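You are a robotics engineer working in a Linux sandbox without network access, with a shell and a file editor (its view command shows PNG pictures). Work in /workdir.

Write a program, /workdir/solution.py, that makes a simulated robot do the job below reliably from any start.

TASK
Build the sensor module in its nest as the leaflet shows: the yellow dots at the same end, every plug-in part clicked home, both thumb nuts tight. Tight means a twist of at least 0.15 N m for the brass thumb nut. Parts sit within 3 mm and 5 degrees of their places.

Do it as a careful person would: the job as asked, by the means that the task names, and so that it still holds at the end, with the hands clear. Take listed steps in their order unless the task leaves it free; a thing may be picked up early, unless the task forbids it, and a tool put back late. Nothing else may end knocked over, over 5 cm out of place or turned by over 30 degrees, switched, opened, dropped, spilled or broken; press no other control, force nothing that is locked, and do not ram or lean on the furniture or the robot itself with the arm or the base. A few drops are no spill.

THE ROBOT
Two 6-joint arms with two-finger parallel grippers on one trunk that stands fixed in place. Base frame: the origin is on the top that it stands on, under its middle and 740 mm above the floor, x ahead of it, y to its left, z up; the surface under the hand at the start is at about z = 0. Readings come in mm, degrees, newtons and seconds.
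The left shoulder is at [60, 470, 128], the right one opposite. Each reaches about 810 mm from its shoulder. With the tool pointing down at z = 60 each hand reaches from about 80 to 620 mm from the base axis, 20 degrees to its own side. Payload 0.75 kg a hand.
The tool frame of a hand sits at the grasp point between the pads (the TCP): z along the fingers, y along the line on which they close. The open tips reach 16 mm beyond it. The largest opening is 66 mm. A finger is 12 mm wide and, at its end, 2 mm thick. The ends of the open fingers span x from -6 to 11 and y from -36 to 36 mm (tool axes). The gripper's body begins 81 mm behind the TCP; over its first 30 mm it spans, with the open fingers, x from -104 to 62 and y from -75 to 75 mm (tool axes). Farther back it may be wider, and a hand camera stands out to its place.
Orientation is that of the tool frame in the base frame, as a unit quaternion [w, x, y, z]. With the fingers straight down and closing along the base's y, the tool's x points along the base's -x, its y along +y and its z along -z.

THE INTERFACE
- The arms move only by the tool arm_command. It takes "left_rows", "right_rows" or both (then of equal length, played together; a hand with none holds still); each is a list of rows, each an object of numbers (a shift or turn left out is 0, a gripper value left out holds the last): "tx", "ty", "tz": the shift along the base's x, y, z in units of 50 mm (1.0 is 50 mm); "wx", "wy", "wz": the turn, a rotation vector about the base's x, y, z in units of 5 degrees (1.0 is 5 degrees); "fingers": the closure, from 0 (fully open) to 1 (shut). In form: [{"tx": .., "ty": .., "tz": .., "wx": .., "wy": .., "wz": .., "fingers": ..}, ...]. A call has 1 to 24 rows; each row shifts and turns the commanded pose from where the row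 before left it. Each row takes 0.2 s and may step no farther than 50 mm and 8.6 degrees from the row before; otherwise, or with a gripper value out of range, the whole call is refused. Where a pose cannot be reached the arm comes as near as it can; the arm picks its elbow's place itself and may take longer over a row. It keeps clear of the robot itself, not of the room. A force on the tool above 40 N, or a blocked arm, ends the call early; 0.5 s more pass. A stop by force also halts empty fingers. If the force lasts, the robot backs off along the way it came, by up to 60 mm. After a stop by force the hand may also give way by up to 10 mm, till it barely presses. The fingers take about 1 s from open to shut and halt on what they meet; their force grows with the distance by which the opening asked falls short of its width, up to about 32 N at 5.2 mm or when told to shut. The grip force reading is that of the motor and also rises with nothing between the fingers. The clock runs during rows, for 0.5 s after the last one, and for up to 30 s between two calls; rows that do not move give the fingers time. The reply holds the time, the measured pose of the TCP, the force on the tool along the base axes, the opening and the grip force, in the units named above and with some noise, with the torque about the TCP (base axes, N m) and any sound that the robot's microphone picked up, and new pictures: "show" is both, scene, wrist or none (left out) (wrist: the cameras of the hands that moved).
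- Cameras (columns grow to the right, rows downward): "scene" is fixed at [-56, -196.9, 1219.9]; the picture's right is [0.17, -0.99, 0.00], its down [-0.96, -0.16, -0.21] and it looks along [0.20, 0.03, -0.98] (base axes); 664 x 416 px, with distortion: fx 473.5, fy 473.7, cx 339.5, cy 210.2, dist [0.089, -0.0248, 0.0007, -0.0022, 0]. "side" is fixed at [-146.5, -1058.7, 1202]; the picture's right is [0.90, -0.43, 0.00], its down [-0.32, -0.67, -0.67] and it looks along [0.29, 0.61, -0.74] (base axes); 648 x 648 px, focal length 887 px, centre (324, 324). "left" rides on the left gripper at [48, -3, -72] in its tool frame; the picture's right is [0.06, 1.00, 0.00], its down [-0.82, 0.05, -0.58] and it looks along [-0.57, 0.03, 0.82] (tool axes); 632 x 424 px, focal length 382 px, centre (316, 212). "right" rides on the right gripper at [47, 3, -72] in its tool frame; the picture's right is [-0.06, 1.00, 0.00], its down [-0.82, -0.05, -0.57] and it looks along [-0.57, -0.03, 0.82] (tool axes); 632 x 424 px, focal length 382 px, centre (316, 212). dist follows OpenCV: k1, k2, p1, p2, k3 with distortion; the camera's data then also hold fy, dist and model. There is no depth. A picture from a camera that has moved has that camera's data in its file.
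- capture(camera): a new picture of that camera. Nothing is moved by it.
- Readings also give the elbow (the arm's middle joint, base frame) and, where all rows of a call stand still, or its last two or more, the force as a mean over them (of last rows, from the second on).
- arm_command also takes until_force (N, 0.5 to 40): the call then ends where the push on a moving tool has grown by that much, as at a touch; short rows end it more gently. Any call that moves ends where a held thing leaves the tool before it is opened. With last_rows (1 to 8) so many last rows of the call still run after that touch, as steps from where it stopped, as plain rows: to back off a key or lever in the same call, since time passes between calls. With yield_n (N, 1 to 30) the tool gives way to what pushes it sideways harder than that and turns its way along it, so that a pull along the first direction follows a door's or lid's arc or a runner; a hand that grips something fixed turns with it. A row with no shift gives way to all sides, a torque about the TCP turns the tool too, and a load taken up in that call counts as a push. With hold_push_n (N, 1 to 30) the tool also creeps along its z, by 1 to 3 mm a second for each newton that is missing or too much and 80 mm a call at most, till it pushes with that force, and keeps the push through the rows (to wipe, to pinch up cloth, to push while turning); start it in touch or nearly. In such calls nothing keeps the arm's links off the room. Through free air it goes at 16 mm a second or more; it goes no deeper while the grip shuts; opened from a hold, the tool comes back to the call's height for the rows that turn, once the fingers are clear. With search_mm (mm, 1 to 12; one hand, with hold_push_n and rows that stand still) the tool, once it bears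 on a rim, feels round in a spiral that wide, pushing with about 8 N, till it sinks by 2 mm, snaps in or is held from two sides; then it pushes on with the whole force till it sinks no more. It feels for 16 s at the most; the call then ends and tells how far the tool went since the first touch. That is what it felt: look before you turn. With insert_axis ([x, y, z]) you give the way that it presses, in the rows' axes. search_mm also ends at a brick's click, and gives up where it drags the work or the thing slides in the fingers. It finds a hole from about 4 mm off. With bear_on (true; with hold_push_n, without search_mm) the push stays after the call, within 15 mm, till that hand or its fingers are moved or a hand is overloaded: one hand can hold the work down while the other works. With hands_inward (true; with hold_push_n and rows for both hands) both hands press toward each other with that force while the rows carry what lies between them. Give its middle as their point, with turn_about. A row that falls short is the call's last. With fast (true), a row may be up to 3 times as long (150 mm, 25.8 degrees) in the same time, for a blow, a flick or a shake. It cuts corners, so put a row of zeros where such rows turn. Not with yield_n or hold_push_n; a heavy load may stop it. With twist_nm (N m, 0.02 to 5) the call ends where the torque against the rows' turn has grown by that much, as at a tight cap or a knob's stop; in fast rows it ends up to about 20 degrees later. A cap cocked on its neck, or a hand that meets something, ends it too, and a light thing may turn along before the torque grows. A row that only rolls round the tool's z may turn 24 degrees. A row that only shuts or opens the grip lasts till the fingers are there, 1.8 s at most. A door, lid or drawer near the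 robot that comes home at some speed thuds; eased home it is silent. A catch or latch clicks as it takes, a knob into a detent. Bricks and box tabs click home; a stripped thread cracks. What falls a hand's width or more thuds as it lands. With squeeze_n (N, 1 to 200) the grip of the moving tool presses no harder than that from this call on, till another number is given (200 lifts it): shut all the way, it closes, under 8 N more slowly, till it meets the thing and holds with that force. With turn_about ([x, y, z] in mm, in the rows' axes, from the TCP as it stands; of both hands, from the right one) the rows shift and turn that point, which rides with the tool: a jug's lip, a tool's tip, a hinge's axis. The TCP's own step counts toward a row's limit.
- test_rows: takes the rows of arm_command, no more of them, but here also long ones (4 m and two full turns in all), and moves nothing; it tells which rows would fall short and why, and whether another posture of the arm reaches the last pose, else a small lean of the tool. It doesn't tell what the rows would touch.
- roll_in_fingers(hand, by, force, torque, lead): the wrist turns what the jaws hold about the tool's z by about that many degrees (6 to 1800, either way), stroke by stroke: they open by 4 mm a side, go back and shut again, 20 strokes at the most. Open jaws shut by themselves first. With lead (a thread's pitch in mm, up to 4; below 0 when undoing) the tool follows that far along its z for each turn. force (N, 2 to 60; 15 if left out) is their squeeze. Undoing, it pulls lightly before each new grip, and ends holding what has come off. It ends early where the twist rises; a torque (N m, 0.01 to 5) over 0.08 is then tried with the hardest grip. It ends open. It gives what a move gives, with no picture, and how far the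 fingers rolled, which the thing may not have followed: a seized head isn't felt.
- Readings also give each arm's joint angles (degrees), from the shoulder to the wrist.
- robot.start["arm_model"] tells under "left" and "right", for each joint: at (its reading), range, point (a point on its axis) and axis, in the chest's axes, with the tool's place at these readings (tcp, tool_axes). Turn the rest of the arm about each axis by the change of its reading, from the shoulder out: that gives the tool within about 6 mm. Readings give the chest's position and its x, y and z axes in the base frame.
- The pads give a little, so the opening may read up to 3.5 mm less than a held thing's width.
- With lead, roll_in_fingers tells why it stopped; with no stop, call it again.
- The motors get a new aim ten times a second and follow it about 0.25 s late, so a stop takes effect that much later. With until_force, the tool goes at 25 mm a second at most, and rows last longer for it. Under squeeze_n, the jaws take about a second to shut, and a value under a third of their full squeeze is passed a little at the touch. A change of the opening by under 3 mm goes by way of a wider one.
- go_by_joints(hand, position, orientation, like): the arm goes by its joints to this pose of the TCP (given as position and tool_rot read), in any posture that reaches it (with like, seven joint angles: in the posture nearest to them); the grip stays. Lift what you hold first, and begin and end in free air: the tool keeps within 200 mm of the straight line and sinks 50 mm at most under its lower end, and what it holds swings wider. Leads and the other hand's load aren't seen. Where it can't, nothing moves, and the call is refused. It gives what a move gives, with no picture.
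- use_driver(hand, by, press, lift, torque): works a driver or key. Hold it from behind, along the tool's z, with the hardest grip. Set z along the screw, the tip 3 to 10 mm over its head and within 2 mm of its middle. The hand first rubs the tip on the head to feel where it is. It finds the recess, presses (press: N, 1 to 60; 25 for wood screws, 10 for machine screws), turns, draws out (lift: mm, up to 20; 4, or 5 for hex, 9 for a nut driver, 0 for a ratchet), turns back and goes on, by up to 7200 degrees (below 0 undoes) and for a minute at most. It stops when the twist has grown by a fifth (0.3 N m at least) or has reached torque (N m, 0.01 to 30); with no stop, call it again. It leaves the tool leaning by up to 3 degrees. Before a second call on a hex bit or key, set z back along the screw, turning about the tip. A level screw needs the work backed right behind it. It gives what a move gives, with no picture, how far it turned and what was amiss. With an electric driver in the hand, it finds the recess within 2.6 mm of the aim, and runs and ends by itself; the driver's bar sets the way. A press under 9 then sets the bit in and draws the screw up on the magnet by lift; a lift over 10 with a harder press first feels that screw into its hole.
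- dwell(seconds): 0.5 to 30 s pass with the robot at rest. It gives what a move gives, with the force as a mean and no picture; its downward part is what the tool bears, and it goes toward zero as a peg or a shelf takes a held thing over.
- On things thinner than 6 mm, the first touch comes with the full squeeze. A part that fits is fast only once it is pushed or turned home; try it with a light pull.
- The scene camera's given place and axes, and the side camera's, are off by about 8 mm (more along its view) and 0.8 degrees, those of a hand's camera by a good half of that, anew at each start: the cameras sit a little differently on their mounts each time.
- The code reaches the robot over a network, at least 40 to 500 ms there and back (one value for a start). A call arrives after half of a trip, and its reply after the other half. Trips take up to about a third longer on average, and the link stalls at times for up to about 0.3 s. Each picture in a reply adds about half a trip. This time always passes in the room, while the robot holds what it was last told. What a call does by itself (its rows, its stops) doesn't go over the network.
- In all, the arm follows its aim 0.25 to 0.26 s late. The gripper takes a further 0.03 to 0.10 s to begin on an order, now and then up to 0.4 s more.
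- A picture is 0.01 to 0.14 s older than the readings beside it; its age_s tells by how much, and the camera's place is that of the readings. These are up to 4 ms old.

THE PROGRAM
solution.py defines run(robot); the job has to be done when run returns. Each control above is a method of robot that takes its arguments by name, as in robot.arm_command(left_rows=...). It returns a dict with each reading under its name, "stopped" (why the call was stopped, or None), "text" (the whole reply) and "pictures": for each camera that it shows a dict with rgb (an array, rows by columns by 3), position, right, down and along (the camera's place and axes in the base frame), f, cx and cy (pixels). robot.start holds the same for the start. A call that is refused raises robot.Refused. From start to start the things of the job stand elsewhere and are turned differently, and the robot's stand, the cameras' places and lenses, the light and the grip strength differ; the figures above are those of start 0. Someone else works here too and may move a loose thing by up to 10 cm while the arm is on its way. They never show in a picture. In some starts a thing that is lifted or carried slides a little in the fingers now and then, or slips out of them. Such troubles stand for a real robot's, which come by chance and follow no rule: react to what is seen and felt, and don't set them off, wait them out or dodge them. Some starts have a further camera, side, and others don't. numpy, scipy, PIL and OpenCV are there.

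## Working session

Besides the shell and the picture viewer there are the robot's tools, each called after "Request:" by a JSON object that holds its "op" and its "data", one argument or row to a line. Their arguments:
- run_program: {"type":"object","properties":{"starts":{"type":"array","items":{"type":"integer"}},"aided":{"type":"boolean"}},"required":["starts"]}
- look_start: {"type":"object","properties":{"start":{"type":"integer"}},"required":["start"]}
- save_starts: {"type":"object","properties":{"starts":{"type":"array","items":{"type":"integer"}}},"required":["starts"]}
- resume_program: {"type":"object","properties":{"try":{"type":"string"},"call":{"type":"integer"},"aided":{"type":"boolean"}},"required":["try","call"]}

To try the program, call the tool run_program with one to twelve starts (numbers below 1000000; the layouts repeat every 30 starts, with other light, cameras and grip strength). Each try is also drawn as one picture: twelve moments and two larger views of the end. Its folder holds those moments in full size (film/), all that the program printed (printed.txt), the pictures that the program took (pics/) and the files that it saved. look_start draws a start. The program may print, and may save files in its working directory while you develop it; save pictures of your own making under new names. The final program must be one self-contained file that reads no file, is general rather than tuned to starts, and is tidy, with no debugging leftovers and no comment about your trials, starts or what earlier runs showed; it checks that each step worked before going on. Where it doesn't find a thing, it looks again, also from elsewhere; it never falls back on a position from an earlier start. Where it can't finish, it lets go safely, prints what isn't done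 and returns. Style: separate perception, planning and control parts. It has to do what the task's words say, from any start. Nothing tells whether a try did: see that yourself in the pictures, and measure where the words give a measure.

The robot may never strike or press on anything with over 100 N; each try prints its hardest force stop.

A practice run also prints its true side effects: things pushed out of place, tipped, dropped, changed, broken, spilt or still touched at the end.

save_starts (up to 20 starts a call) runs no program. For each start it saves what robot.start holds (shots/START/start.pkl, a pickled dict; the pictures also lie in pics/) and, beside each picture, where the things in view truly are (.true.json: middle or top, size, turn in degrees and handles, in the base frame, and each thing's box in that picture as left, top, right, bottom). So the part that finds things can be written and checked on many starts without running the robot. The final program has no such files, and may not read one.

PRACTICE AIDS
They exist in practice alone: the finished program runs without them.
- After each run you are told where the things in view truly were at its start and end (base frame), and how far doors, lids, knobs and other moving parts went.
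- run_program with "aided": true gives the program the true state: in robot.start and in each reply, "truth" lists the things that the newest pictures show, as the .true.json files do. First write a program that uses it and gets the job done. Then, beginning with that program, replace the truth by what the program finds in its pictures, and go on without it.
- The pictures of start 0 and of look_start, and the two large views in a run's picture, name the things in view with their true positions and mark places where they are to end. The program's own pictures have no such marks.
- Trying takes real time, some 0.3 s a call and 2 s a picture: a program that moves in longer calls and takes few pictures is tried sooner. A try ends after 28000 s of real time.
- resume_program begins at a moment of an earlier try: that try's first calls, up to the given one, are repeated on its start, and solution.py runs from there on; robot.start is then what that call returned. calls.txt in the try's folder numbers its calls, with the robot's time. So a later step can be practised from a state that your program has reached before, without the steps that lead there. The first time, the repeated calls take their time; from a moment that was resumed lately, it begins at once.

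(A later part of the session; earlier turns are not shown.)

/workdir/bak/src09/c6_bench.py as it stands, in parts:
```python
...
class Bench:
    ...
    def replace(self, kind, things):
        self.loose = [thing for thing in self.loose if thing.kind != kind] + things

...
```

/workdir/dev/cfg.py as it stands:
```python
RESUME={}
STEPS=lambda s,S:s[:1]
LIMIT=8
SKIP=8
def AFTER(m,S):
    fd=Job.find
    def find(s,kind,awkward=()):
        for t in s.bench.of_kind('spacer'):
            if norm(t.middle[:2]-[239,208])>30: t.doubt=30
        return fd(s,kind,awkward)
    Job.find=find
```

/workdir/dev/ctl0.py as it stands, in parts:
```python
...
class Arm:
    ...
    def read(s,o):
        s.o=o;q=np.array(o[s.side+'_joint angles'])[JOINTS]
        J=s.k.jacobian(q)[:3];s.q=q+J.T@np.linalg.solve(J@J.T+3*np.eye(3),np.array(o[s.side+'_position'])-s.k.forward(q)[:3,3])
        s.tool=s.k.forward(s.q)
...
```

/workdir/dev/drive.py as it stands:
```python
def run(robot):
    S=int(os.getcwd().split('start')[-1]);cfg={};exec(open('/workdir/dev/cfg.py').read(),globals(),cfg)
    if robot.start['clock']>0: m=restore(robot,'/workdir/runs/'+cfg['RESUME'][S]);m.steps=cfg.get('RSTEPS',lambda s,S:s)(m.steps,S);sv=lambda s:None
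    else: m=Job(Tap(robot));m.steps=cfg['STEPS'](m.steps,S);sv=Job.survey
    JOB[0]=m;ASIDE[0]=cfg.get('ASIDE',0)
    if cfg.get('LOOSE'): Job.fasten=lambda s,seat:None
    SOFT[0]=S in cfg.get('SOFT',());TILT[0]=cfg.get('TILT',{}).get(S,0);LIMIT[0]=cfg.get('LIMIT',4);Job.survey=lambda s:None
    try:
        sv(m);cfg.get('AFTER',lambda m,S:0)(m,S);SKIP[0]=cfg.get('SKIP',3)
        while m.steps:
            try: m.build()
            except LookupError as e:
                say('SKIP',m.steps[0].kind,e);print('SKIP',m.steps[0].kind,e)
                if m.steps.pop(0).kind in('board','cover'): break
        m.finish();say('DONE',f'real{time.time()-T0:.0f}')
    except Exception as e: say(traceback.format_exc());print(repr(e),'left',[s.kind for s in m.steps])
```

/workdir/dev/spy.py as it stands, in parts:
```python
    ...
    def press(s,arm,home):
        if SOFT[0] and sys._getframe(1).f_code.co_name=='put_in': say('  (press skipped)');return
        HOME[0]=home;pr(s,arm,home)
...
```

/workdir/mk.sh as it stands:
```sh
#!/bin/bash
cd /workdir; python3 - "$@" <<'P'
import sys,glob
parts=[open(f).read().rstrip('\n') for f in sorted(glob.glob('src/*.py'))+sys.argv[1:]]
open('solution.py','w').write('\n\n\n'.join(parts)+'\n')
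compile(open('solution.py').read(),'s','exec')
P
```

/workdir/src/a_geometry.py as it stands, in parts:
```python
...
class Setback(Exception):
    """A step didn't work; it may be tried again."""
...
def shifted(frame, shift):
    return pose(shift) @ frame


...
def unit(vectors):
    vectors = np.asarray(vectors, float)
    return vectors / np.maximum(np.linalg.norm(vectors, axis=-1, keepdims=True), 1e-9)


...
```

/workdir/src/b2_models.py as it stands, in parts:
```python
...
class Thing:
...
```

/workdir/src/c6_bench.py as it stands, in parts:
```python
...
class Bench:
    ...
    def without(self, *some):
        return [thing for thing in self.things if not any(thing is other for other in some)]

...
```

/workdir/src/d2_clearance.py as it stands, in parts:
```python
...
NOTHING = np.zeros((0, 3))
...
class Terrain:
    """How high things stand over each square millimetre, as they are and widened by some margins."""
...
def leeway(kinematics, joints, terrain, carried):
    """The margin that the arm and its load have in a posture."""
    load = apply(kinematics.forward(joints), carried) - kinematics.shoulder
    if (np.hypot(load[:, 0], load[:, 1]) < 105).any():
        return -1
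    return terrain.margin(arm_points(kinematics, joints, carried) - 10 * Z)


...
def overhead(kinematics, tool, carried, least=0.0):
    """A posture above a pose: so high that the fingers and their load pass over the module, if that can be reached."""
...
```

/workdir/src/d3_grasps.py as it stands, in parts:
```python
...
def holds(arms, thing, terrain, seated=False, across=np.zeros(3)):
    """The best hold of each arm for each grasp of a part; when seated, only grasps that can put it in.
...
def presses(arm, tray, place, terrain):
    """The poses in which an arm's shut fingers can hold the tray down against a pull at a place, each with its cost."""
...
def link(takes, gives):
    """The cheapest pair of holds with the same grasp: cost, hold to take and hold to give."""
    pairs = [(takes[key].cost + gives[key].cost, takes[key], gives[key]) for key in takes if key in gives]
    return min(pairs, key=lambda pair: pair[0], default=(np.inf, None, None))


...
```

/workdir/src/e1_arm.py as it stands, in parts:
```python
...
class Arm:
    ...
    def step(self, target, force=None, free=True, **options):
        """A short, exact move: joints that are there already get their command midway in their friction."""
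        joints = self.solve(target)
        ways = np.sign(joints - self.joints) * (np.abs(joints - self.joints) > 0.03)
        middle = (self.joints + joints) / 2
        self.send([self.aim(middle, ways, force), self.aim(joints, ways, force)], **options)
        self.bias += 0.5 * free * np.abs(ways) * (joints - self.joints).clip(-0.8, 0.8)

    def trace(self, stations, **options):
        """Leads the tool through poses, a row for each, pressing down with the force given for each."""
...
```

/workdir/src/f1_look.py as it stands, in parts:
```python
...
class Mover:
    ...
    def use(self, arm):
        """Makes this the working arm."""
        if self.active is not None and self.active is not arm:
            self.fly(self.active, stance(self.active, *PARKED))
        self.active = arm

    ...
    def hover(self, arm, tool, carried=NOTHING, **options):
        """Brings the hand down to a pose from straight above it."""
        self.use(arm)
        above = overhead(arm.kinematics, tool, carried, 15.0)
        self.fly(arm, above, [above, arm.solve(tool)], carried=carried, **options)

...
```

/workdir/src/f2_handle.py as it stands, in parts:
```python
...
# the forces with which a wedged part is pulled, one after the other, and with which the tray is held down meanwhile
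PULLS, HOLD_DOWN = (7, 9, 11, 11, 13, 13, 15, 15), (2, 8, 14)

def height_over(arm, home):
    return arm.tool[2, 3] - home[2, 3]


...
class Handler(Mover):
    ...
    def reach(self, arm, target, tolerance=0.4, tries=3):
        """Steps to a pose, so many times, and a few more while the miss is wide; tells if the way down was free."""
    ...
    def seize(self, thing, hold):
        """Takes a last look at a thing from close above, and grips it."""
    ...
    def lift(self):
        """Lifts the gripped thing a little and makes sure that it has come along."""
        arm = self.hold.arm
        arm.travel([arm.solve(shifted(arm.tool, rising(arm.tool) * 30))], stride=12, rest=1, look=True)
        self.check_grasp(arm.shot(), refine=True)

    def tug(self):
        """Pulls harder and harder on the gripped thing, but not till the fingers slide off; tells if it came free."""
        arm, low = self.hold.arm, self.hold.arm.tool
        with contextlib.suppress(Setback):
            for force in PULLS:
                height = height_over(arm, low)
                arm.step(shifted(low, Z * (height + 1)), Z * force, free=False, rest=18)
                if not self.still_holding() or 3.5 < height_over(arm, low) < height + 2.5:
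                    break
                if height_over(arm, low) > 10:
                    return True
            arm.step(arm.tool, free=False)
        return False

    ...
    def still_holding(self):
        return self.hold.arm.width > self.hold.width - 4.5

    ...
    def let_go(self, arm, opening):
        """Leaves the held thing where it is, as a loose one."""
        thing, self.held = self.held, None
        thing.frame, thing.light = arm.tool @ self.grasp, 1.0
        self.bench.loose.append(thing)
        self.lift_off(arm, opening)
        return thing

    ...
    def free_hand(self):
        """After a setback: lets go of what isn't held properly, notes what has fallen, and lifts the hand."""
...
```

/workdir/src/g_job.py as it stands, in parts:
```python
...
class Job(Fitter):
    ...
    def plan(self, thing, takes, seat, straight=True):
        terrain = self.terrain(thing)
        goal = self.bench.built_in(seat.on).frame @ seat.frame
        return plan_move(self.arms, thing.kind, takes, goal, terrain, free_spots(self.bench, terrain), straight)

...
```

```bash
cd /workdir && sed -n 2105,2112p runs/042_start152/solution.py; sed -n 2188,2225p runs/042_start152/solution.py; grep -n -B12 -A22 'def plan_pull' runs/042_start152/solution.py; grep -n '^PULLS' runs/042_start152/solution.py; cat runs/042_start152/printed.txt
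```

```text
# Control: taking parts, carrying them and putting them down
# =============================================================================

# the forces with which a wedged part is pulled, one after the other, and with which the tray is held down meanwhile
PULLS, HOLD_DOWN = (7, 9, 11, 13, 13, 15, 15, 17), (2, 8, 14)


def height_over(arm, home):
    def work_loose(self, thing, pull):
        """Draws a wedged part up bit by bit, with a new and deeper grip each time, and lifts it."""
        hold, floor = pull.hold, thing.frame[2, 3]
        for _ in range(7):
            pull.helper.trace([(shifted(pull.press, -Z * 0.5), force) for force in HOLD_DOWN], rest=2)
            if abs(height_over(pull.helper, pull.press)) > 4:
                raise Setback("the fingers don't rest on the tray")
            self.seize(thing, hold)
            grip, frame = self.hold.tool, shifted(thing.frame, Z * (floor + 3 - thing.frame[2, 3]))
            if self.tug(pull.way):
                return self.lift()
            self.let_go(hold.arm, hold.opening).frame = frame
            hold = replace(hold, tool=shifted(hold.tool, (grip - hold.tool)[:3, 3] * [1, 1, 0]))
        raise Setback(f"the {thing.kind} doesn't come loose")

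    def pull_out(self, thing, tray):
        """Takes a part that is wedged in the tray, while the other hand holds the tray down."""
        pull = plan_pull(self.arms, thing, tray, self.bench)
        self.hover(pull.helper, shifted(pull.press, Z * 12), opening=0.0)
        self.reach(pull.helper, shifted(pull.press, Z * 4), 0.8, 2)
        self.bench.fixtures.append(Thing("hand", pull.press))
        self.active = pull.hold.arm
        try:
            self.work_loose(thing, pull)
        finally:
            with contextlib.suppress(Setback):
                self.free_hand()
                self.use(pull.helper)
            self.bench.fixtures.pop()
            self.active = pull.helper
            self.use(pull.hold.arm)

    def still_holding(self):
        return self.hold.arm.width > self.hold.width - 4.5

    def check_grasp(self, shot, refine=False):
        """Measures how the part sits in the fingers."""
        thing, tool = self.held, shot.tool
1603-                yield 8 * ratio + max(60 - joints[2], 0) / 10 + abs(aside) / 30 - gap / 10, tool
1604-
1605-
1606-@dataclass
1607-class Pull:
1608-    """How a wedged part is freed: the arm that holds the tray down, its tool's pose, the hold and the way to pull."""
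1609-    helper: object
1610-    press: np.ndarray
1611-    hold: Hold
1612-    way: np.ndarray
1613-
1614-
1615:def plan_pull(arms, thing, tray, bench):
1616-    """The fingers close across the holder and pull aslant, so that the part rocks out along the holder's walls."""
1617-    terrain, along, plans = Terrain(bench.things), tray.frame[:3, 0], []
1618-    for helper, puller in (arms, arms[::-1]):
1619-        for cost, tool in sorted(presses(helper, tray, thing.middle, terrain), key=lambda press: press[0])[:25]:
1620-            narrowed = Terrain(bench.without(thing) + [Thing("hand", tool)])
1621-            for hold in holds([puller], thing, narrowed, across=along).values():
1622-                if leeway(puller.kinematics, overhead(puller.kinematics, hold.tool, NOTHING), narrowed, NOTHING) >= 0:
1623-                    way = unit(Z + 0.6 * along * np.sign(along @ (thing.middle - tool[:3, 3])))
1624-                    plans.append((cost + hold.cost, Pull(helper, tool, hold, way)))
1625-    if not plans:
1626-        raise Setback(f"the {thing.kind} is wedged, and there is no room to hold the tray down")
1627-    return min(plans, key=lambda plan: plan[0])[1]
1628-
1629-
1630-def link(takes, gives):
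1631-    """The cheapest pair of holds with the same grasp: cost, hold to take and hold to give."""
1632-    pairs = [(takes[key].cost + gives[key].cost, takes[key], gives[key]) for key in takes if key in gives]
1633-    return min(pairs, key=lambda pair: pair[0], default=(np.inf, None, None))
1634-
1635-
1636-@dataclass
1637-class Move:
2109:PULLS, HOLD_DOWN = (7, 9, 11, 13, 13, 15, 15, 17), (2, 8, 14)
spacer: the spacer isn't where it was seen
```

```bash
cd /workdir && cp -r src bak/src12c && python - <<'EOF'
import re
p='src/d3_grasps.py'; s=open(p).read()
a=s.index('def plan_pull'); b=s.index('def link(')
s=s[:a]+'''@dataclass
class Pull:
    """How a wedged part is freed: the arm that holds the tray down, its tool's pose, the hold and the way to pull."""
    helper: object
    press: np.ndarray
    hold: Hold
    way: np.ndarray


def plan_pull(arms, thing, tray, bench):
    """The fingers close across the holder and pull aslant, so that the part rocks out along the holder's walls."""
    terrain, along, plans = Terrain(bench.things), tray.frame[:3, 0], []
    for helper, puller in (arms, arms[::-1]):
        for cost, tool in sorted(presses(helper, tray, thing.middle, terrain), key=lambda press: press[0])[:25]:
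            narrowed = Terrain(bench.without(thing) + [Thing("hand", tool)])
            for hold in holds([puller], thing, narrowed, across=along).values():
                if leeway(puller.kinematics, overhead(puller.kinematics, hold.tool, NOTHING), narrowed, NOTHING) >= 0:
                    way = unit(Z + 0.6 * along * np.sign(along @ (thing.middle - tool[:3, 3])))
                    plans.append((cost + hold.cost, Pull(helper, tool, hold, way)))
    if not plans:
        raise Setback(f"the {thing.kind} is wedged, and there is no room to hold the tray down")
    return min(plans, key=lambda plan: plan[0])[1]


'''+s[b:]
open(p,'w').write(s)

p='src/f2_handle.py'; s=open(p).read()
s=s.replace("PULLS, HOLD_DOWN = (7, 9, 11, 11, 13, 13, 15, 15), (2, 8, 14)","PULLS, HOLD_DOWN = (7, 9, 11, 13, 13, 15, 15, 17), (2, 8, 14)")
a=s.index('    def tug('); b=s.index('    def still_holding')
s=s[:a]+'''    def tug(self, way):
        """Pulls harder and harder on the gripped thing, but not till the fingers slide off; tells if it came free."""
        arm, low = self.hold.arm, self.hold.arm.tool
        with contextlib.suppress(Setback):
            for force in PULLS:
                height = height_over(arm, low)
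                arm.step(shifted(low, way * ((arm.tool - low)[:3, 3] @ way + 1)), way * force, free=False, rest=15)
                if not self.still_holding() or 3.5 < height_over(arm, low) < height + 2.5:
                    break
                if height_over(arm, low) > 10:
                    return True
            arm.step(arm.tool, free=False)
        return False

    def work_loose(self, thing, pull):
        """Rocks a wedged part out bit by bit, with a new grip each time, and lifts it."""
        hold, floor = pull.hold, thing.frame[2, 3]
        for _ in range(4):
            pull.helper.trace([(shifted(pull.press, -Z * 0.5), force) for force in HOLD_DOWN], rest=2)
            if abs(height_over(pull.helper, pull.press)) > 4:
                raise Setback("the fingers don't rest on the tray")
            self.seize(thing, hold)
            hold, frame, gripped = self.hold, thing.frame, hold.arm.tool
            if self.tug(pull.way):
                return self.lift()
            dragged = 0.7 * (hold.arm.tool - gripped)[:3, 3] * [1, 1, 0]
            self.let_go(hold.arm, hold.opening).frame = shifted(frame, dragged + Z * (floor + 2 - frame[2, 3]))
            hold = replace(hold, tool=shifted(hold.tool, dragged))
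        raise Setback(f"the {thing.kind} doesn't come loose")

    def pull_out(self, thing, tray):
        """Takes a part that is wedged in the tray, while the other hand holds the tray down."""
        pull = plan_pull(self.arms, thing, tray, self.bench)
        self.hover(pull.helper, shifted(pull.press, Z * 12), opening=0.0)
        self.reach(pull.helper, shifted(pull.press, Z * 4), 0.8, 2)
        self.bench.fixtures.append(Thing("hand", pull.press))
        self.active = pull.hold.arm
        try:
            self.work_loose(thing, pull)
        finally:
            with contextlib.suppress(Setback):
                self.free_hand()
                self.use(pull.helper)
            self.bench.fixtures.pop()
            self.active = pull.helper
            self.use(pull.hold.arm)

'''+s[b:]
open(p,'w').write(s)
EOF
grep -n 'def unit' src/*.py; grep -n -A14 'def refit' src/*.py; grep -n -B2 -A12 'class Hold' src/d3_grasps.py; sed -n 1,60p src/c5_parts.py
```

```text
src/a_geometry.py:76:def unit(vectors):
src/c5_parts.py:179:def refit(view, thing, others):
src/c5_parts.py-180-    """A part's exact pose in a near view: resting as it was, or leaning if the picture says so."""
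src/c5_parts.py-181-    flat = fit_thing(view, thing, RESTING, others, reaches=(18, 9, 5, 4))
src/c5_parts.py-182-    leaning = fit_thing(view, thing.at(flat.frame), LEANING, others, reaches=(10, 6, 4))
src/c5_parts.py-183-    if leaning.support < flat.support + 0.04 or angle_between(leaning.frame[2, :3], flat.frame[2, :3]) < 3:
src/c5_parts.py-184-        return flat
src/c5_parts.py-185-    return replace(leaning, frame=grounded(view, thing, leaning.frame))
25-
26-@dataclass
27:class Hold:
28-    """A way for an arm to hold a part that has a given pose."""
29-    arm: object
30-    key: tuple
31-    tool: np.ndarray
32-    width: float
33-    opening: float
34-    cost: float
35-
36-
37-@functools.lru_cache(maxsize=None)
38-def grasps(kind):
39-    """All poses of the tool in a part's frame, each with its name and the width that it grips."""
# =============================================================================
# Perception: the small parts
# =============================================================================

KINDS_OF_COLOUR = {"red": ("red card",), "blue": ("blue card",), "green": ("plug",),
                   "warm": ("fuse", "nut", "yellow card"), "white": ("spacer", "relay")}
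ROUND = ("spacer", "nut")
RING = np.array([turn(Z * angle)[:, 0] for angle in range(0, 360, 15)])
FAN = RING[:, :2].T


def resting_turns(kind):
    """The ways in which a part can rest, the steadiest first: its turn, its period in yaw, and the rarity."""
    upright, side, end, head = np.eye(3), turn(Y * 90), turn(X * 90), turn(Y * 180)
    if kind == "spacer":
        return [(upright, 15, 0), (side, 180, 1)]
    if kind == "nut":
        return [(upright, 15, 0), (side, 360, 2), (turn(Y * 51), 360, 2)]
    if kind == "fuse":
        return [(side, 360, 0), (upright, 180, 5), (end, 360, 5), (head, 180, 5)]
    if kind in CARD_COLOURS:
        return [(side, 360, 1), (upright, 180, 0), (end, 360, 3), (head, 180, 3)]
    return [(upright, 180, 0), (side, 360, 1), (end, 360, 1), (head, 180, 3)]


def resting(kind, rotation, x, y, floor):
    """The pose of a part with its middle over a place and its lowest corner on a floor."""
    solid = SHAPES[kind]
    middle = rotation @ solid.middle
    return pose((x - middle[0], y - middle[1], floor - (solid.corners @ rotation[2]).min()), rotation)


def floor_under(point, things):
    return TRAY_TOP if any(t.kind == "tray" and t.distance([*point[:2], 4])[0] < 0 for t in things) else 0.0


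def wedged(thing, tray):
    """Whether a ring-shaped part stands in the walls of one of the tray's holders."""
    place, holders = apply(inverse(tray.frame), thing.middle)[:2], np.array(HOLDERS)
    within = (np.abs(place - holders[:, :2]) < holders[:, 2:] / 2 + 5).all(1).any()
    return bool(within and thing.kind in ROUND and abs(thing.frame[2, 2]) > 0.8)


@dataclass
class Blob:
    colour: str
    pixels: np.ndarray
    place: np.ndarray
    floor: float
    range: float


def find_blobs(view, large):
    """Patches of a part's colour and size that none of the large things accounts for."""
    masks, blobs = colour_masks(view.smooth), []
    for colour in KINDS_OF_COLOUR:
        mask = cv2.morphologyEx((masks[colour] & ~view.hidden).astype(np.uint8), cv2.MORPH_OPEN, np.ones((2, 2), np.uint8))
        count, labels, stats, centres = cv2.connectedComponentsWithStats(
            cv2.morphologyEx(mask, cv2.MORPH_CLOSE, np.ones((5, 5), np.uint8)))
        for label in np.flatnonzero(stats[1:, 4] >= 12) + 1:
```

```bash
cd /workdir && python - <<'EOF'
p='src/f2_handle.py'; s=open(p).read()
a=s.index('    def work_loose('); b=s.index('    def pull_out')
s=s[:a]+'''    def work_loose(self, thing, pull):
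        """Rocks a wedged part out bit by bit, with a new grip each time, and lifts it."""
        hold, frame = pull.hold, thing.frame
        for _ in range(4):
            pull.helper.trace([(shifted(pull.press, -Z * 0.5), force) for force in HOLD_DOWN], rest=2)
            if abs(height_over(pull.helper, pull.press)) > 4:
                raise Setback("the fingers don't rest on the tray")
            self.seize(thing, hold)
            if self.tug(pull.way):
                return self.lift()
            aside = (self.let_go(hold.arm, hold.opening).frame - frame)[:3, 3] * [1, 1, 0]
            hold, thing.frame = replace(hold, tool=shifted(pull.hold.tool, aside)), shifted(frame, aside + 2 * Z)
        raise Setback(f"the {thing.kind} doesn't come loose")

'''+s[b:]
open(p,'w').write(s)
EOF
./mk.sh dev/harness.py dev/spy.py dev/drive.py && python -c "import ast;ast.parse(open('solution.py').read())"
```

```text
(no output)
```

Request:
{"op": "run_program", "data": {
  "starts": [32,152,182,242,272,302],
  "aided": true
}}

```text
start 32: the program ran to its end; ended at 323 s after 111 calls; force stops 1, the hardest at 40 N; side effects: none; picture: runs/044_start32/film.png
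truly, at the start (base frame, mm): circuit board middle [47.0, -293.0, 5.0], turned 24.0 degrees; clear cover middle [374.0, -397.0, 28.0], turned -93.0 degrees; spacer middle [71.0, 68.0, 7.0], turned 140.0 degrees; spacer middle [239.0, 208.0, 16.0], turned 0.0 degrees; spacer middle [231.0, 113.0, 6.0], turned 3.0 degrees; spacer middle [166.0, 231.0, 7.0], turned 40.0 degrees; terminal plug middle [367.0, 289.0, 20.0], turned 148.0 degrees; blade fuse middle [331.0, 408.0, 5.0], turned -10.0 degrees; blade fuse middle [365.0, -1.0, 5.0], turned 73.0 degrees; relay middle [181.0, 383.0, 16.0], turned 19.0 degrees; red sensor card middle [240.0, 155.0, 25.0], turned -90.0 degrees; blue sensor card middle [300.0, 305.0, 25.0], turned -90.0 degrees; yellow sensor card middle [240.0, 255.0, 25.0], turned -90.0 degrees; terminal plug middle [355.0, 224.0, 20.0], turned -169.0 degrees; brass thumb nut middle [482.0, 275.0, 8.0], turned 168.0 degrees; brass thumb nut middle [394.0, 234.0, 16.0], turned 113.0 degrees
truly, at the end (base frame, mm): circuit board middle [47.0, -293.0, 5.0], turned 24.0 degrees; clear cover middle [374.0, -397.0, 28.0], turned -93.0 degrees; spacer middle [71.0, 68.0, 7.0], turned 140.0 degrees; spacer middle [256.0, -16.0, 35.0], turned -73.0 degrees; spacer middle [231.0, 109.0, 6.0], turned 4.0 degrees; spacer middle [166.0, 231.0, 7.0], turned 40.0 degrees; terminal plug middle [352.0, 293.0, 20.0], turned 151.0 degrees; blade fuse middle [331.0, 408.0, 5.0], turned -10.0 degrees; blade fuse middle [365.0, -1.0, 5.0], turned 73.0 degrees; relay middle [181.0, 383.0, 16.0], turned 19.0 degrees; red sensor card middle [232.0, 152.0, 25.0], turned -87.0 degrees; blue sensor card middle [283.0, 305.0, 25.0], turned -87.0 degrees; yellow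 sensor card middle [226.0, 252.0, 25.0], turned -87.0 degrees; terminal plug middle [343.0, 228.0, 20.0], turned -165.0 degrees; brass thumb nut middle [482.0, 275.0, 8.0], turned 168.0 degrees; brass thumb nut middle [381.0, 240.0, 16.0], turned 116.0 degrees
spacer: the left arm stopped: stopped in row 1 (left hand): the force on the tool passed its limit at 40 N (the readings are from after the stop); the commanded pose is now the measured one
spacer: the spacer isn't where it was seen

start 152: the program ran to its end; ended at 273 s after 102 calls; force stops 1, the hardest at 40 N; side effects: none; picture: runs/044_start152/film.png
truly, at the start (base frame, mm): circuit board middle [47.0, -293.0, 5.0], turned 24.0 degrees; clear cover middle [374.0, -397.0, 28.0], turned -93.0 degrees; spacer middle [71.0, 68.0, 7.0], turned 140.0 degrees; spacer middle [239.0, 208.0, 16.0], turned 0.0 degrees; spacer middle [231.0, 113.0, 6.0], turned 3.0 degrees; spacer middle [166.0, 231.0, 7.0], turned 40.0 degrees; terminal plug middle [367.0, 289.0, 20.0], turned 148.0 degrees; blade fuse middle [331.0, 408.0, 5.0], turned -10.0 degrees; blade fuse middle [365.0, -1.0, 5.0], turned 73.0 degrees; relay middle [181.0, 383.0, 16.0], turned 19.0 degrees; red sensor card middle [240.0, 155.0, 25.0], turned -90.0 degrees; blue sensor card middle [300.0, 305.0, 25.0], turned -90.0 degrees; yellow sensor card middle [240.0, 255.0, 25.0], turned -90.0 degrees; terminal plug middle [355.0, 224.0, 20.0], turned -169.0 degrees; brass thumb nut middle [482.0, 275.0, 8.0], turned 168.0 degrees; brass thumb nut middle [394.0, 234.0, 16.0], turned 113.0 degrees
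truly, at the end (base frame, mm): circuit board middle [47.0, -293.0, 5.0], turned 24.0 degrees; clear cover middle [374.0, -397.0, 28.0], turned -93.0 degrees; spacer middle [71.0, 68.0, 7.0], turned 140.0 degrees; spacer middle [85.0, 133.0, 6.0], turned -91.0 degrees; spacer middle [230.0, 107.0, 6.0], turned 2.0 degrees; spacer middle [255.0, -16.0, 35.0], turned -22.0 degrees; terminal plug middle [359.0, 289.0, 20.0], turned 150.0 degrees; blade fuse middle [331.0, 408.0, 5.0], turned -10.0 degrees; blade fuse middle [365.0, -1.0, 5.0], turned 73.0 degrees; relay middle [181.0, 383.0, 16.0], turned 19.0 degrees; red sensor card middle [235.0, 150.0, 25.0], turned -88.0 degrees; blue sensor card middle [291.0, 302.0, 25.0], turned -88.0 degrees; yellow sensor card middle [233.0, 251.0, 25.0], turned -88.0 degrees; terminal plug middle [348.0, 223.0, 20.0], turned -167.0 degrees; brass thumb nut middle [482.0, 275.0, 8.0], turned 168.0 degrees; brass thumb nut middle [387.0, 234.0, 16.0], turned 114.0 degrees
spacer: the spacer isn't where it was seen

start 182: the program ran to its end; ended at 270 s after 103 calls; force stops 0; side effects: none; picture: runs/044_start182/film.png
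truly, at the start (base frame, mm): circuit board middle [47.0, -293.0, 5.0], turned 24.0 degrees; clear cover middle [374.0, -398.0, 28.0], turned -93.0 degrees; spacer middle [71.0, 68.0, 7.0], turned 140.0 degrees; spacer middle [239.0, 208.0, 16.0], turned 0.0 degrees; spacer middle [231.0, 113.0, 6.0], turned 3.0 degrees; spacer middle [166.0, 231.0, 7.0], turned 40.0 degrees; terminal plug middle [367.0, 289.0, 20.0], turned 148.0 degrees; blade fuse middle [331.0, 408.0, 5.0], turned -10.0 degrees; blade fuse middle [365.0, -1.0, 5.0], turned 73.0 degrees; relay middle [181.0, 383.0, 16.0], turned 19.0 degrees; red sensor card middle [240.0, 155.0, 25.0], turned -90.0 degrees; blue sensor card middle [300.0, 305.0, 25.0], turned -90.0 degrees; yellow sensor card middle [240.0, 255.0, 25.0], turned -90.0 degrees; terminal plug middle [355.0, 224.0, 20.0], turned -169.0 degrees; brass thumb nut middle [482.0, 275.0, 8.0], turned 168.0 degrees; brass thumb nut middle [394.0, 234.0, 16.0], turned 113.0 degrees
truly, at the end (base frame, mm): circuit board middle [47.0, -293.0, 5.0], turned 24.0 degrees; clear cover middle [374.0, -398.0, 28.0], turned -93.0 degrees; spacer middle [71.0, 68.0, 7.0], turned 140.0 degrees; spacer middle [255.0, -17.0, 35.0], turned 4.0 degrees; spacer middle [231.0, 99.0, 6.0], turned 8.0 degrees; spacer middle [166.0, 231.0, 7.0], turned 40.0 degrees; terminal plug middle [344.0, 297.0, 20.0], turned 160.0 degrees; blade fuse middle [331.0, 408.0, 5.0], turned -10.0 degrees; blade fuse middle [365.0, -1.0, 5.0], turned 73.0 degrees; relay middle [181.0, 383.0, 16.0], turned 19.0 degrees; red sensor card middle [230.0, 142.0, 25.0], turned -82.0 degrees; blue sensor card middle [269.0, 299.0, 25.0], turned -82.0 degrees; yellow sensor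 card middle [216.0, 241.0, 25.0], turned -82.0 degrees; terminal plug middle [370.0, 176.0, 20.0], turned -149.0 degrees; brass thumb nut middle [482.0, 275.0, 8.0], turned 168.0 degrees; brass thumb nut middle [376.0, 243.0, 16.0], turned 115.0 degrees

start 242: the program ran to its end; ended at 280 s after 102 calls; force stops 0; side effects: none; picture: runs/044_start242/film.png
truly, at the start (base frame, mm): circuit board middle [47.0, -293.0, 5.0], turned 24.0 degrees; clear cover middle [374.0, -397.0, 28.0], turned -93.0 degrees; spacer middle [71.0, 68.0, 7.0], turned 140.0 degrees; spacer middle [239.0, 208.0, 16.0], turned 0.0 degrees; spacer middle [231.0, 113.0, 6.0], turned 3.0 degrees; spacer middle [166.0, 231.0, 7.0], turned 40.0 degrees; terminal plug middle [367.0, 289.0, 20.0], turned 148.0 degrees; blade fuse middle [331.0, 408.0, 5.0], turned -10.0 degrees; blade fuse middle [365.0, -1.0, 5.0], turned 73.0 degrees; relay middle [181.0, 383.0, 16.0], turned 19.0 degrees; red sensor card middle [240.0, 155.0, 25.0], turned -90.0 degrees; blue sensor card middle [300.0, 305.0, 25.0], turned -90.0 degrees; yellow sensor card middle [240.0, 255.0, 25.0], turned -90.0 degrees; terminal plug middle [355.0, 224.0, 20.0], turned -169.0 degrees; brass thumb nut middle [482.0, 275.0, 8.0], turned 168.0 degrees; brass thumb nut middle [394.0, 234.0, 16.0], turned 113.0 degrees
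truly, at the end (base frame, mm): circuit board middle [47.0, -293.0, 5.0], turned 24.0 degrees; clear cover middle [374.0, -397.0, 28.0], turned -93.0 degrees; spacer middle [71.0, 68.0, 7.0], turned 140.0 degrees; spacer middle [255.0, -17.0, 35.0], turned 22.0 degrees; spacer middle [230.0, 106.0, 6.0], turned 3.0 degrees; spacer middle [166.0, 231.0, 7.0], turned 40.0 degrees; terminal plug middle [355.0, 291.0, 20.0], turned 150.0 degrees; blade fuse middle [331.0, 408.0, 5.0], turned -10.0 degrees; blade fuse middle [365.0, -1.0, 5.0], turned 73.0 degrees; relay middle [181.0, 383.0, 16.0], turned 19.0 degrees; red sensor card middle [233.0, 150.0, 25.0], turned -87.0 degrees; blue sensor card middle [286.0, 303.0, 25.0], turned -87.0 degrees; yellow sensor card middle [229.0, 250.0, 25.0], turned -87.0 degrees; terminal plug middle [345.0, 225.0, 20.0], turned -166.0 degrees; brass thumb nut middle [482.0, 275.0, 8.0], turned 168.0 degrees; brass thumb nut middle [384.0, 236.0, 16.0], turned 115.0 degrees
spacer: the spacer isn't where it was seen

start 272: the program ran to its end; ended at 300 s after 121 calls; force stops 1, the hardest at 40 N; side effects: none; picture: runs/044_start272/film.png
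truly, at the start (base frame, mm): circuit board middle [47.0, -293.0, 5.0], turned 24.0 degrees; clear cover middle [374.0, -397.0, 28.0], turned -93.0 degrees; spacer middle [71.0, 68.0, 7.0], turned 140.0 degrees; spacer middle [239.0, 208.0, 16.0], turned 0.0 degrees; spacer middle [231.0, 113.0, 6.0], turned 3.0 degrees; spacer middle [166.0, 231.0, 7.0], turned 40.0 degrees; terminal plug middle [367.0, 289.0, 20.0], turned 148.0 degrees; blade fuse middle [331.0, 408.0, 5.0], turned -10.0 degrees; blade fuse middle [365.0, -1.0, 5.0], turned 73.0 degrees; relay middle [181.0, 383.0, 16.0], turned 19.0 degrees; red sensor card middle [240.0, 155.0, 25.0], turned -90.0 degrees; blue sensor card middle [300.0, 305.0, 25.0], turned -90.0 degrees; yellow sensor card middle [240.0, 255.0, 25.0], turned -90.0 degrees; terminal plug middle [355.0, 224.0, 20.0], turned -169.0 degrees; brass thumb nut middle [482.0, 275.0, 8.0], turned 168.0 degrees; brass thumb nut middle [394.0, 234.0, 16.0], turned 113.0 degrees
truly, at the end (base frame, mm): circuit board middle [47.0, -293.0, 5.0], turned 24.0 degrees; clear cover middle [374.0, -397.0, 28.0], turned -93.0 degrees; spacer middle [71.0, 68.0, 7.0], turned 140.0 degrees; spacer middle [255.0, -17.0, 35.0], turned 130.0 degrees; spacer middle [230.0, 107.0, 6.0], turned 2.0 degrees; spacer middle [166.0, 231.0, 7.0], turned 40.0 degrees; terminal plug middle [356.0, 288.0, 20.0], turned 150.0 degrees; blade fuse middle [331.0, 408.0, 5.0], turned -10.0 degrees; blade fuse middle [365.0, -1.0, 5.0], turned 73.0 degrees; relay middle [181.0, 383.0, 16.0], turned 19.0 degrees; red sensor card middle [234.0, 149.0, 25.0], turned -87.0 degrees; blue sensor card middle [289.0, 302.0, 25.0], turned -88.0 degrees; yellow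 sensor card middle [231.0, 250.0, 25.0], turned -88.0 degrees; terminal plug middle [346.0, 223.0, 20.0], turned -167.0 degrees; brass thumb nut middle [482.0, 275.0, 8.0], turned 168.0 degrees; brass thumb nut middle [385.0, 234.0, 16.0], turned 115.0 degrees
spacer: the spacer isn't where it was seen

start 302: the program ran to its end; ended at 297 s after 122 calls; force stops 1, the hardest at 40 N; side effects: none; picture: runs/044_start302/film.png
truly, at the start (base frame, mm): circuit board middle [47.0, -293.0, 5.0], turned 24.0 degrees; clear cover middle [374.0, -397.0, 28.0], turned -93.0 degrees; spacer middle [71.0, 68.0, 7.0], turned 140.0 degrees; spacer middle [239.0, 208.0, 16.0], turned 0.0 degrees; spacer middle [231.0, 113.0, 6.0], turned 3.0 degrees; spacer middle [166.0, 231.0, 7.0], turned 40.0 degrees; terminal plug middle [367.0, 289.0, 20.0], turned 148.0 degrees; blade fuse middle [331.0, 408.0, 5.0], turned -10.0 degrees; blade fuse middle [365.0, -1.0, 5.0], turned 73.0 degrees; relay middle [181.0, 383.0, 16.0], turned 19.0 degrees; red sensor card middle [240.0, 155.0, 25.0], turned -90.0 degrees; blue sensor card middle [300.0, 305.0, 25.0], turned -90.0 degrees; yellow sensor card middle [240.0, 255.0, 25.0], turned -90.0 degrees; terminal plug middle [355.0, 224.0, 20.0], turned -169.0 degrees; brass thumb nut middle [482.0, 275.0, 8.0], turned 168.0 degrees; brass thumb nut middle [394.0, 234.0, 16.0], turned 113.0 degrees
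truly, at the end (base frame, mm): circuit board middle [47.0, -293.0, 5.0], turned 24.0 degrees; clear cover middle [374.0, -397.0, 28.0], turned -93.0 degrees; spacer middle [71.0, 68.0, 7.0], turned 140.0 degrees; spacer middle [255.0, -18.0, 35.0], turned -73.0 degrees; spacer middle [230.0, 96.0, 6.0], turned 2.0 degrees; spacer middle [166.0, 231.0, 7.0], turned 40.0 degrees; terminal plug middle [357.0, 284.0, 20.0], turned 150.0 degrees; blade fuse middle [331.0, 408.0, 5.0], turned -10.0 degrees; blade fuse middle [365.0, -1.0, 5.0], turned 73.0 degrees; relay middle [181.0, 383.0, 16.0], turned 19.0 degrees; red sensor card middle [234.0, 143.0, 24.0], turned -88.0 degrees; blue sensor card middle [289.0, 298.0, 25.0], turned -88.0 degrees; yellow sensor card middle [231.0, 246.0, 25.0], turned -88.0 degrees; terminal plug middle [347.0, 219.0, 20.0], turned -167.0 degrees; brass thumb nut middle [482.0, 275.0, 8.0], turned 168.0 degrees; brass thumb nut middle [385.0, 230.0, 16.0], turned 115.0 degrees
spacer: the spacer isn't where it was seen
spacer: the spacer isn't where it was seen
```

View /workdir/runs/044_start182/film.png

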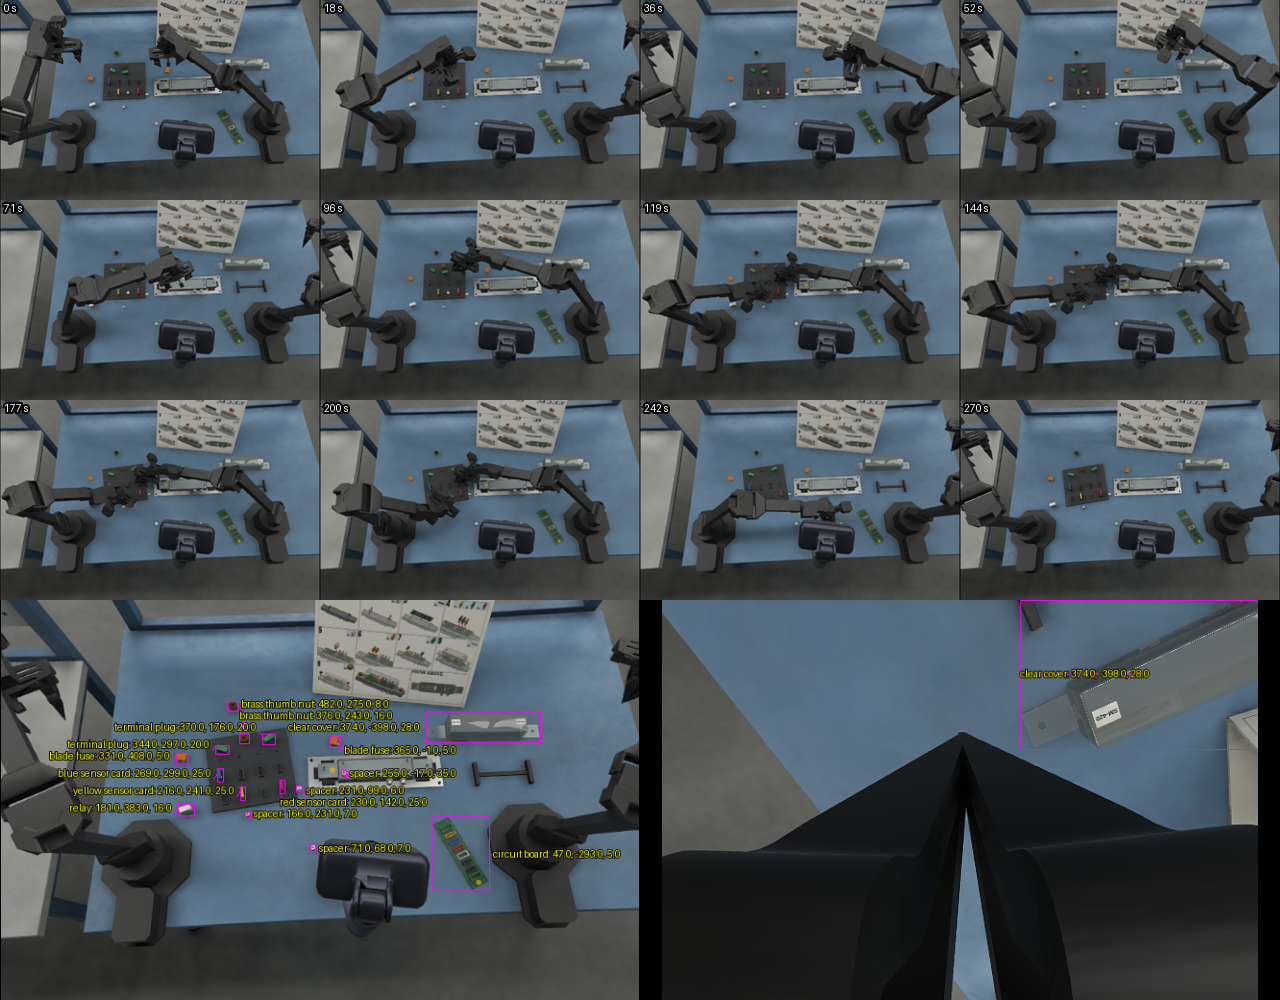

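```bash
cd /workdir && cp -r src bak/src13 && ./mk.sh && wc solution.py && python - <<'EOF'
import ast,re,collections
s=open('solution.py').read();t=ast.parse(s)
names=collections.Counter(re.findall(r'[A-Za-z_]\w*',s))
for n in ast.walk(t):
    if isinstance(n,(ast.FunctionDef,ast.ClassDef)) and names[n.name]<2: print('unused',n.name)
    if isinstance(n,ast.Assign):
        for x in ast.walk(n):
            if isinstance(x,ast.Name) and isinstance(x.ctx,ast.Store) and names[x.id]<2: print('unused var',x.id)
    if isinstance(n,(ast.Import,ast.ImportFrom)):
        for a in n.names:
            if names[(a.asname or a.name).split('.')[0]]<2: print('unused import',a.name)
    if isinstance(n,ast.FunctionDef):
        loads={x.id for x in ast.walk(n) if isinstance(x,ast.Name) and isinstance(x.ctx,ast.Load)}
        for a in n.args.args:
            if a.arg not in loads and a.arg!='self': print('unused arg',n.name,a.arg)
        for x in ast.walk(n):
            if isinstance(x,ast.Name) and isinstance(x.ctx,ast.Store) and x.id not in loads and x.id!='_': print('unused local',n.name,x.id)
print(max(map(len,s.splitlines())),sum(len(l)>120 for l in s.splitlines()),sum(len(l)>130 for l in s.splitlines()))
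print([l for l in s.splitlines() if 'print(' in l or 'open(' in l])
EOF
for d in runs/044_*; do echo == $d; grep -E 'PULL|SETBACK|SKIP|DONE' $d/log.txt | cut -c1-70 | awk '{printf "%s | ", ($1=="PULL"? $2":"$5 : $0)}'; echo; done
```

```text
  2611  15358 128912 solution.py
unused local find_blobs count
unused run
unused __post_init__
unused local note_large view
133 22 1
['        self.imprint = None if thing.kind in LARGE else Imprint(arm.shot(), thing)', '        self.grasp, self.imprint = inverse(tool) @ thing.frame, self.imprint and Imprint(shot, thing)', '                print(f"{seat.kind}: {setback}")', '                print(f"nut: {setback}")', '        print(f"Stopped: {trouble}. Not done: {\', \'.join(seat.kind for seat in job.steps)}.")']
== runs/044_start152
7:32. | 9:32.1] | 11:32.6] | 13:33. | 13:33.3] | 15:33.8] | 15:34.4] | 17:35. | SETBACK the spacer isn't where it was seen | DONE real582 | 
== runs/044_start182
7:31.9] | 9:32.2] | 11:32.5] | 13:33. | 13:33.5] | 15:33.9] | 15:34.6] | 17:35.8] | 7:31.8] | 9:32.2] | 11:33.1] | 13:33.7] | 13:35.4] | 7:38.3] | 9:44.8] | DONE real552 | 
== runs/044_start242
7:32.1] | 9:32.2] | 11:32.9] | 13:33.4] | 13:33.7] | 15:34.3] | 15:35.1] | 17:37.4] | SETBACK the spacer isn't where it was seen | DONE real551 | 
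== runs/044_start272
7:32. | 9:32.4] | 11:32.9] | 13:33.5] | 13:34.2] | 15:35.2] | 15:36.1] | 7:36.3] | SETBACK the spacer isn't where it was seen | DONE real552 | 
== runs/044_start302
7:35. | 9:35.5] | 11:35.9] | SETBACK the spacer isn't where it was seen | 7:34.1] | 9:34.5] | 11:34.7] | 13:35.5] | 13:36.4] | SETBACK the spacer isn't where it was seen | DONE real573 | 
== runs/044_start32
7:32.1] | 9:32.3] | 11:33. | 13:33.3] | 13:33.4] | 15:34.2] | 15:34.9] | 17:35.8] | SETBACK the left arm stopped: stopped in row 1 (left hand): the force  | SETBACK the spacer isn't where it was seen | DONE real561 | 
```

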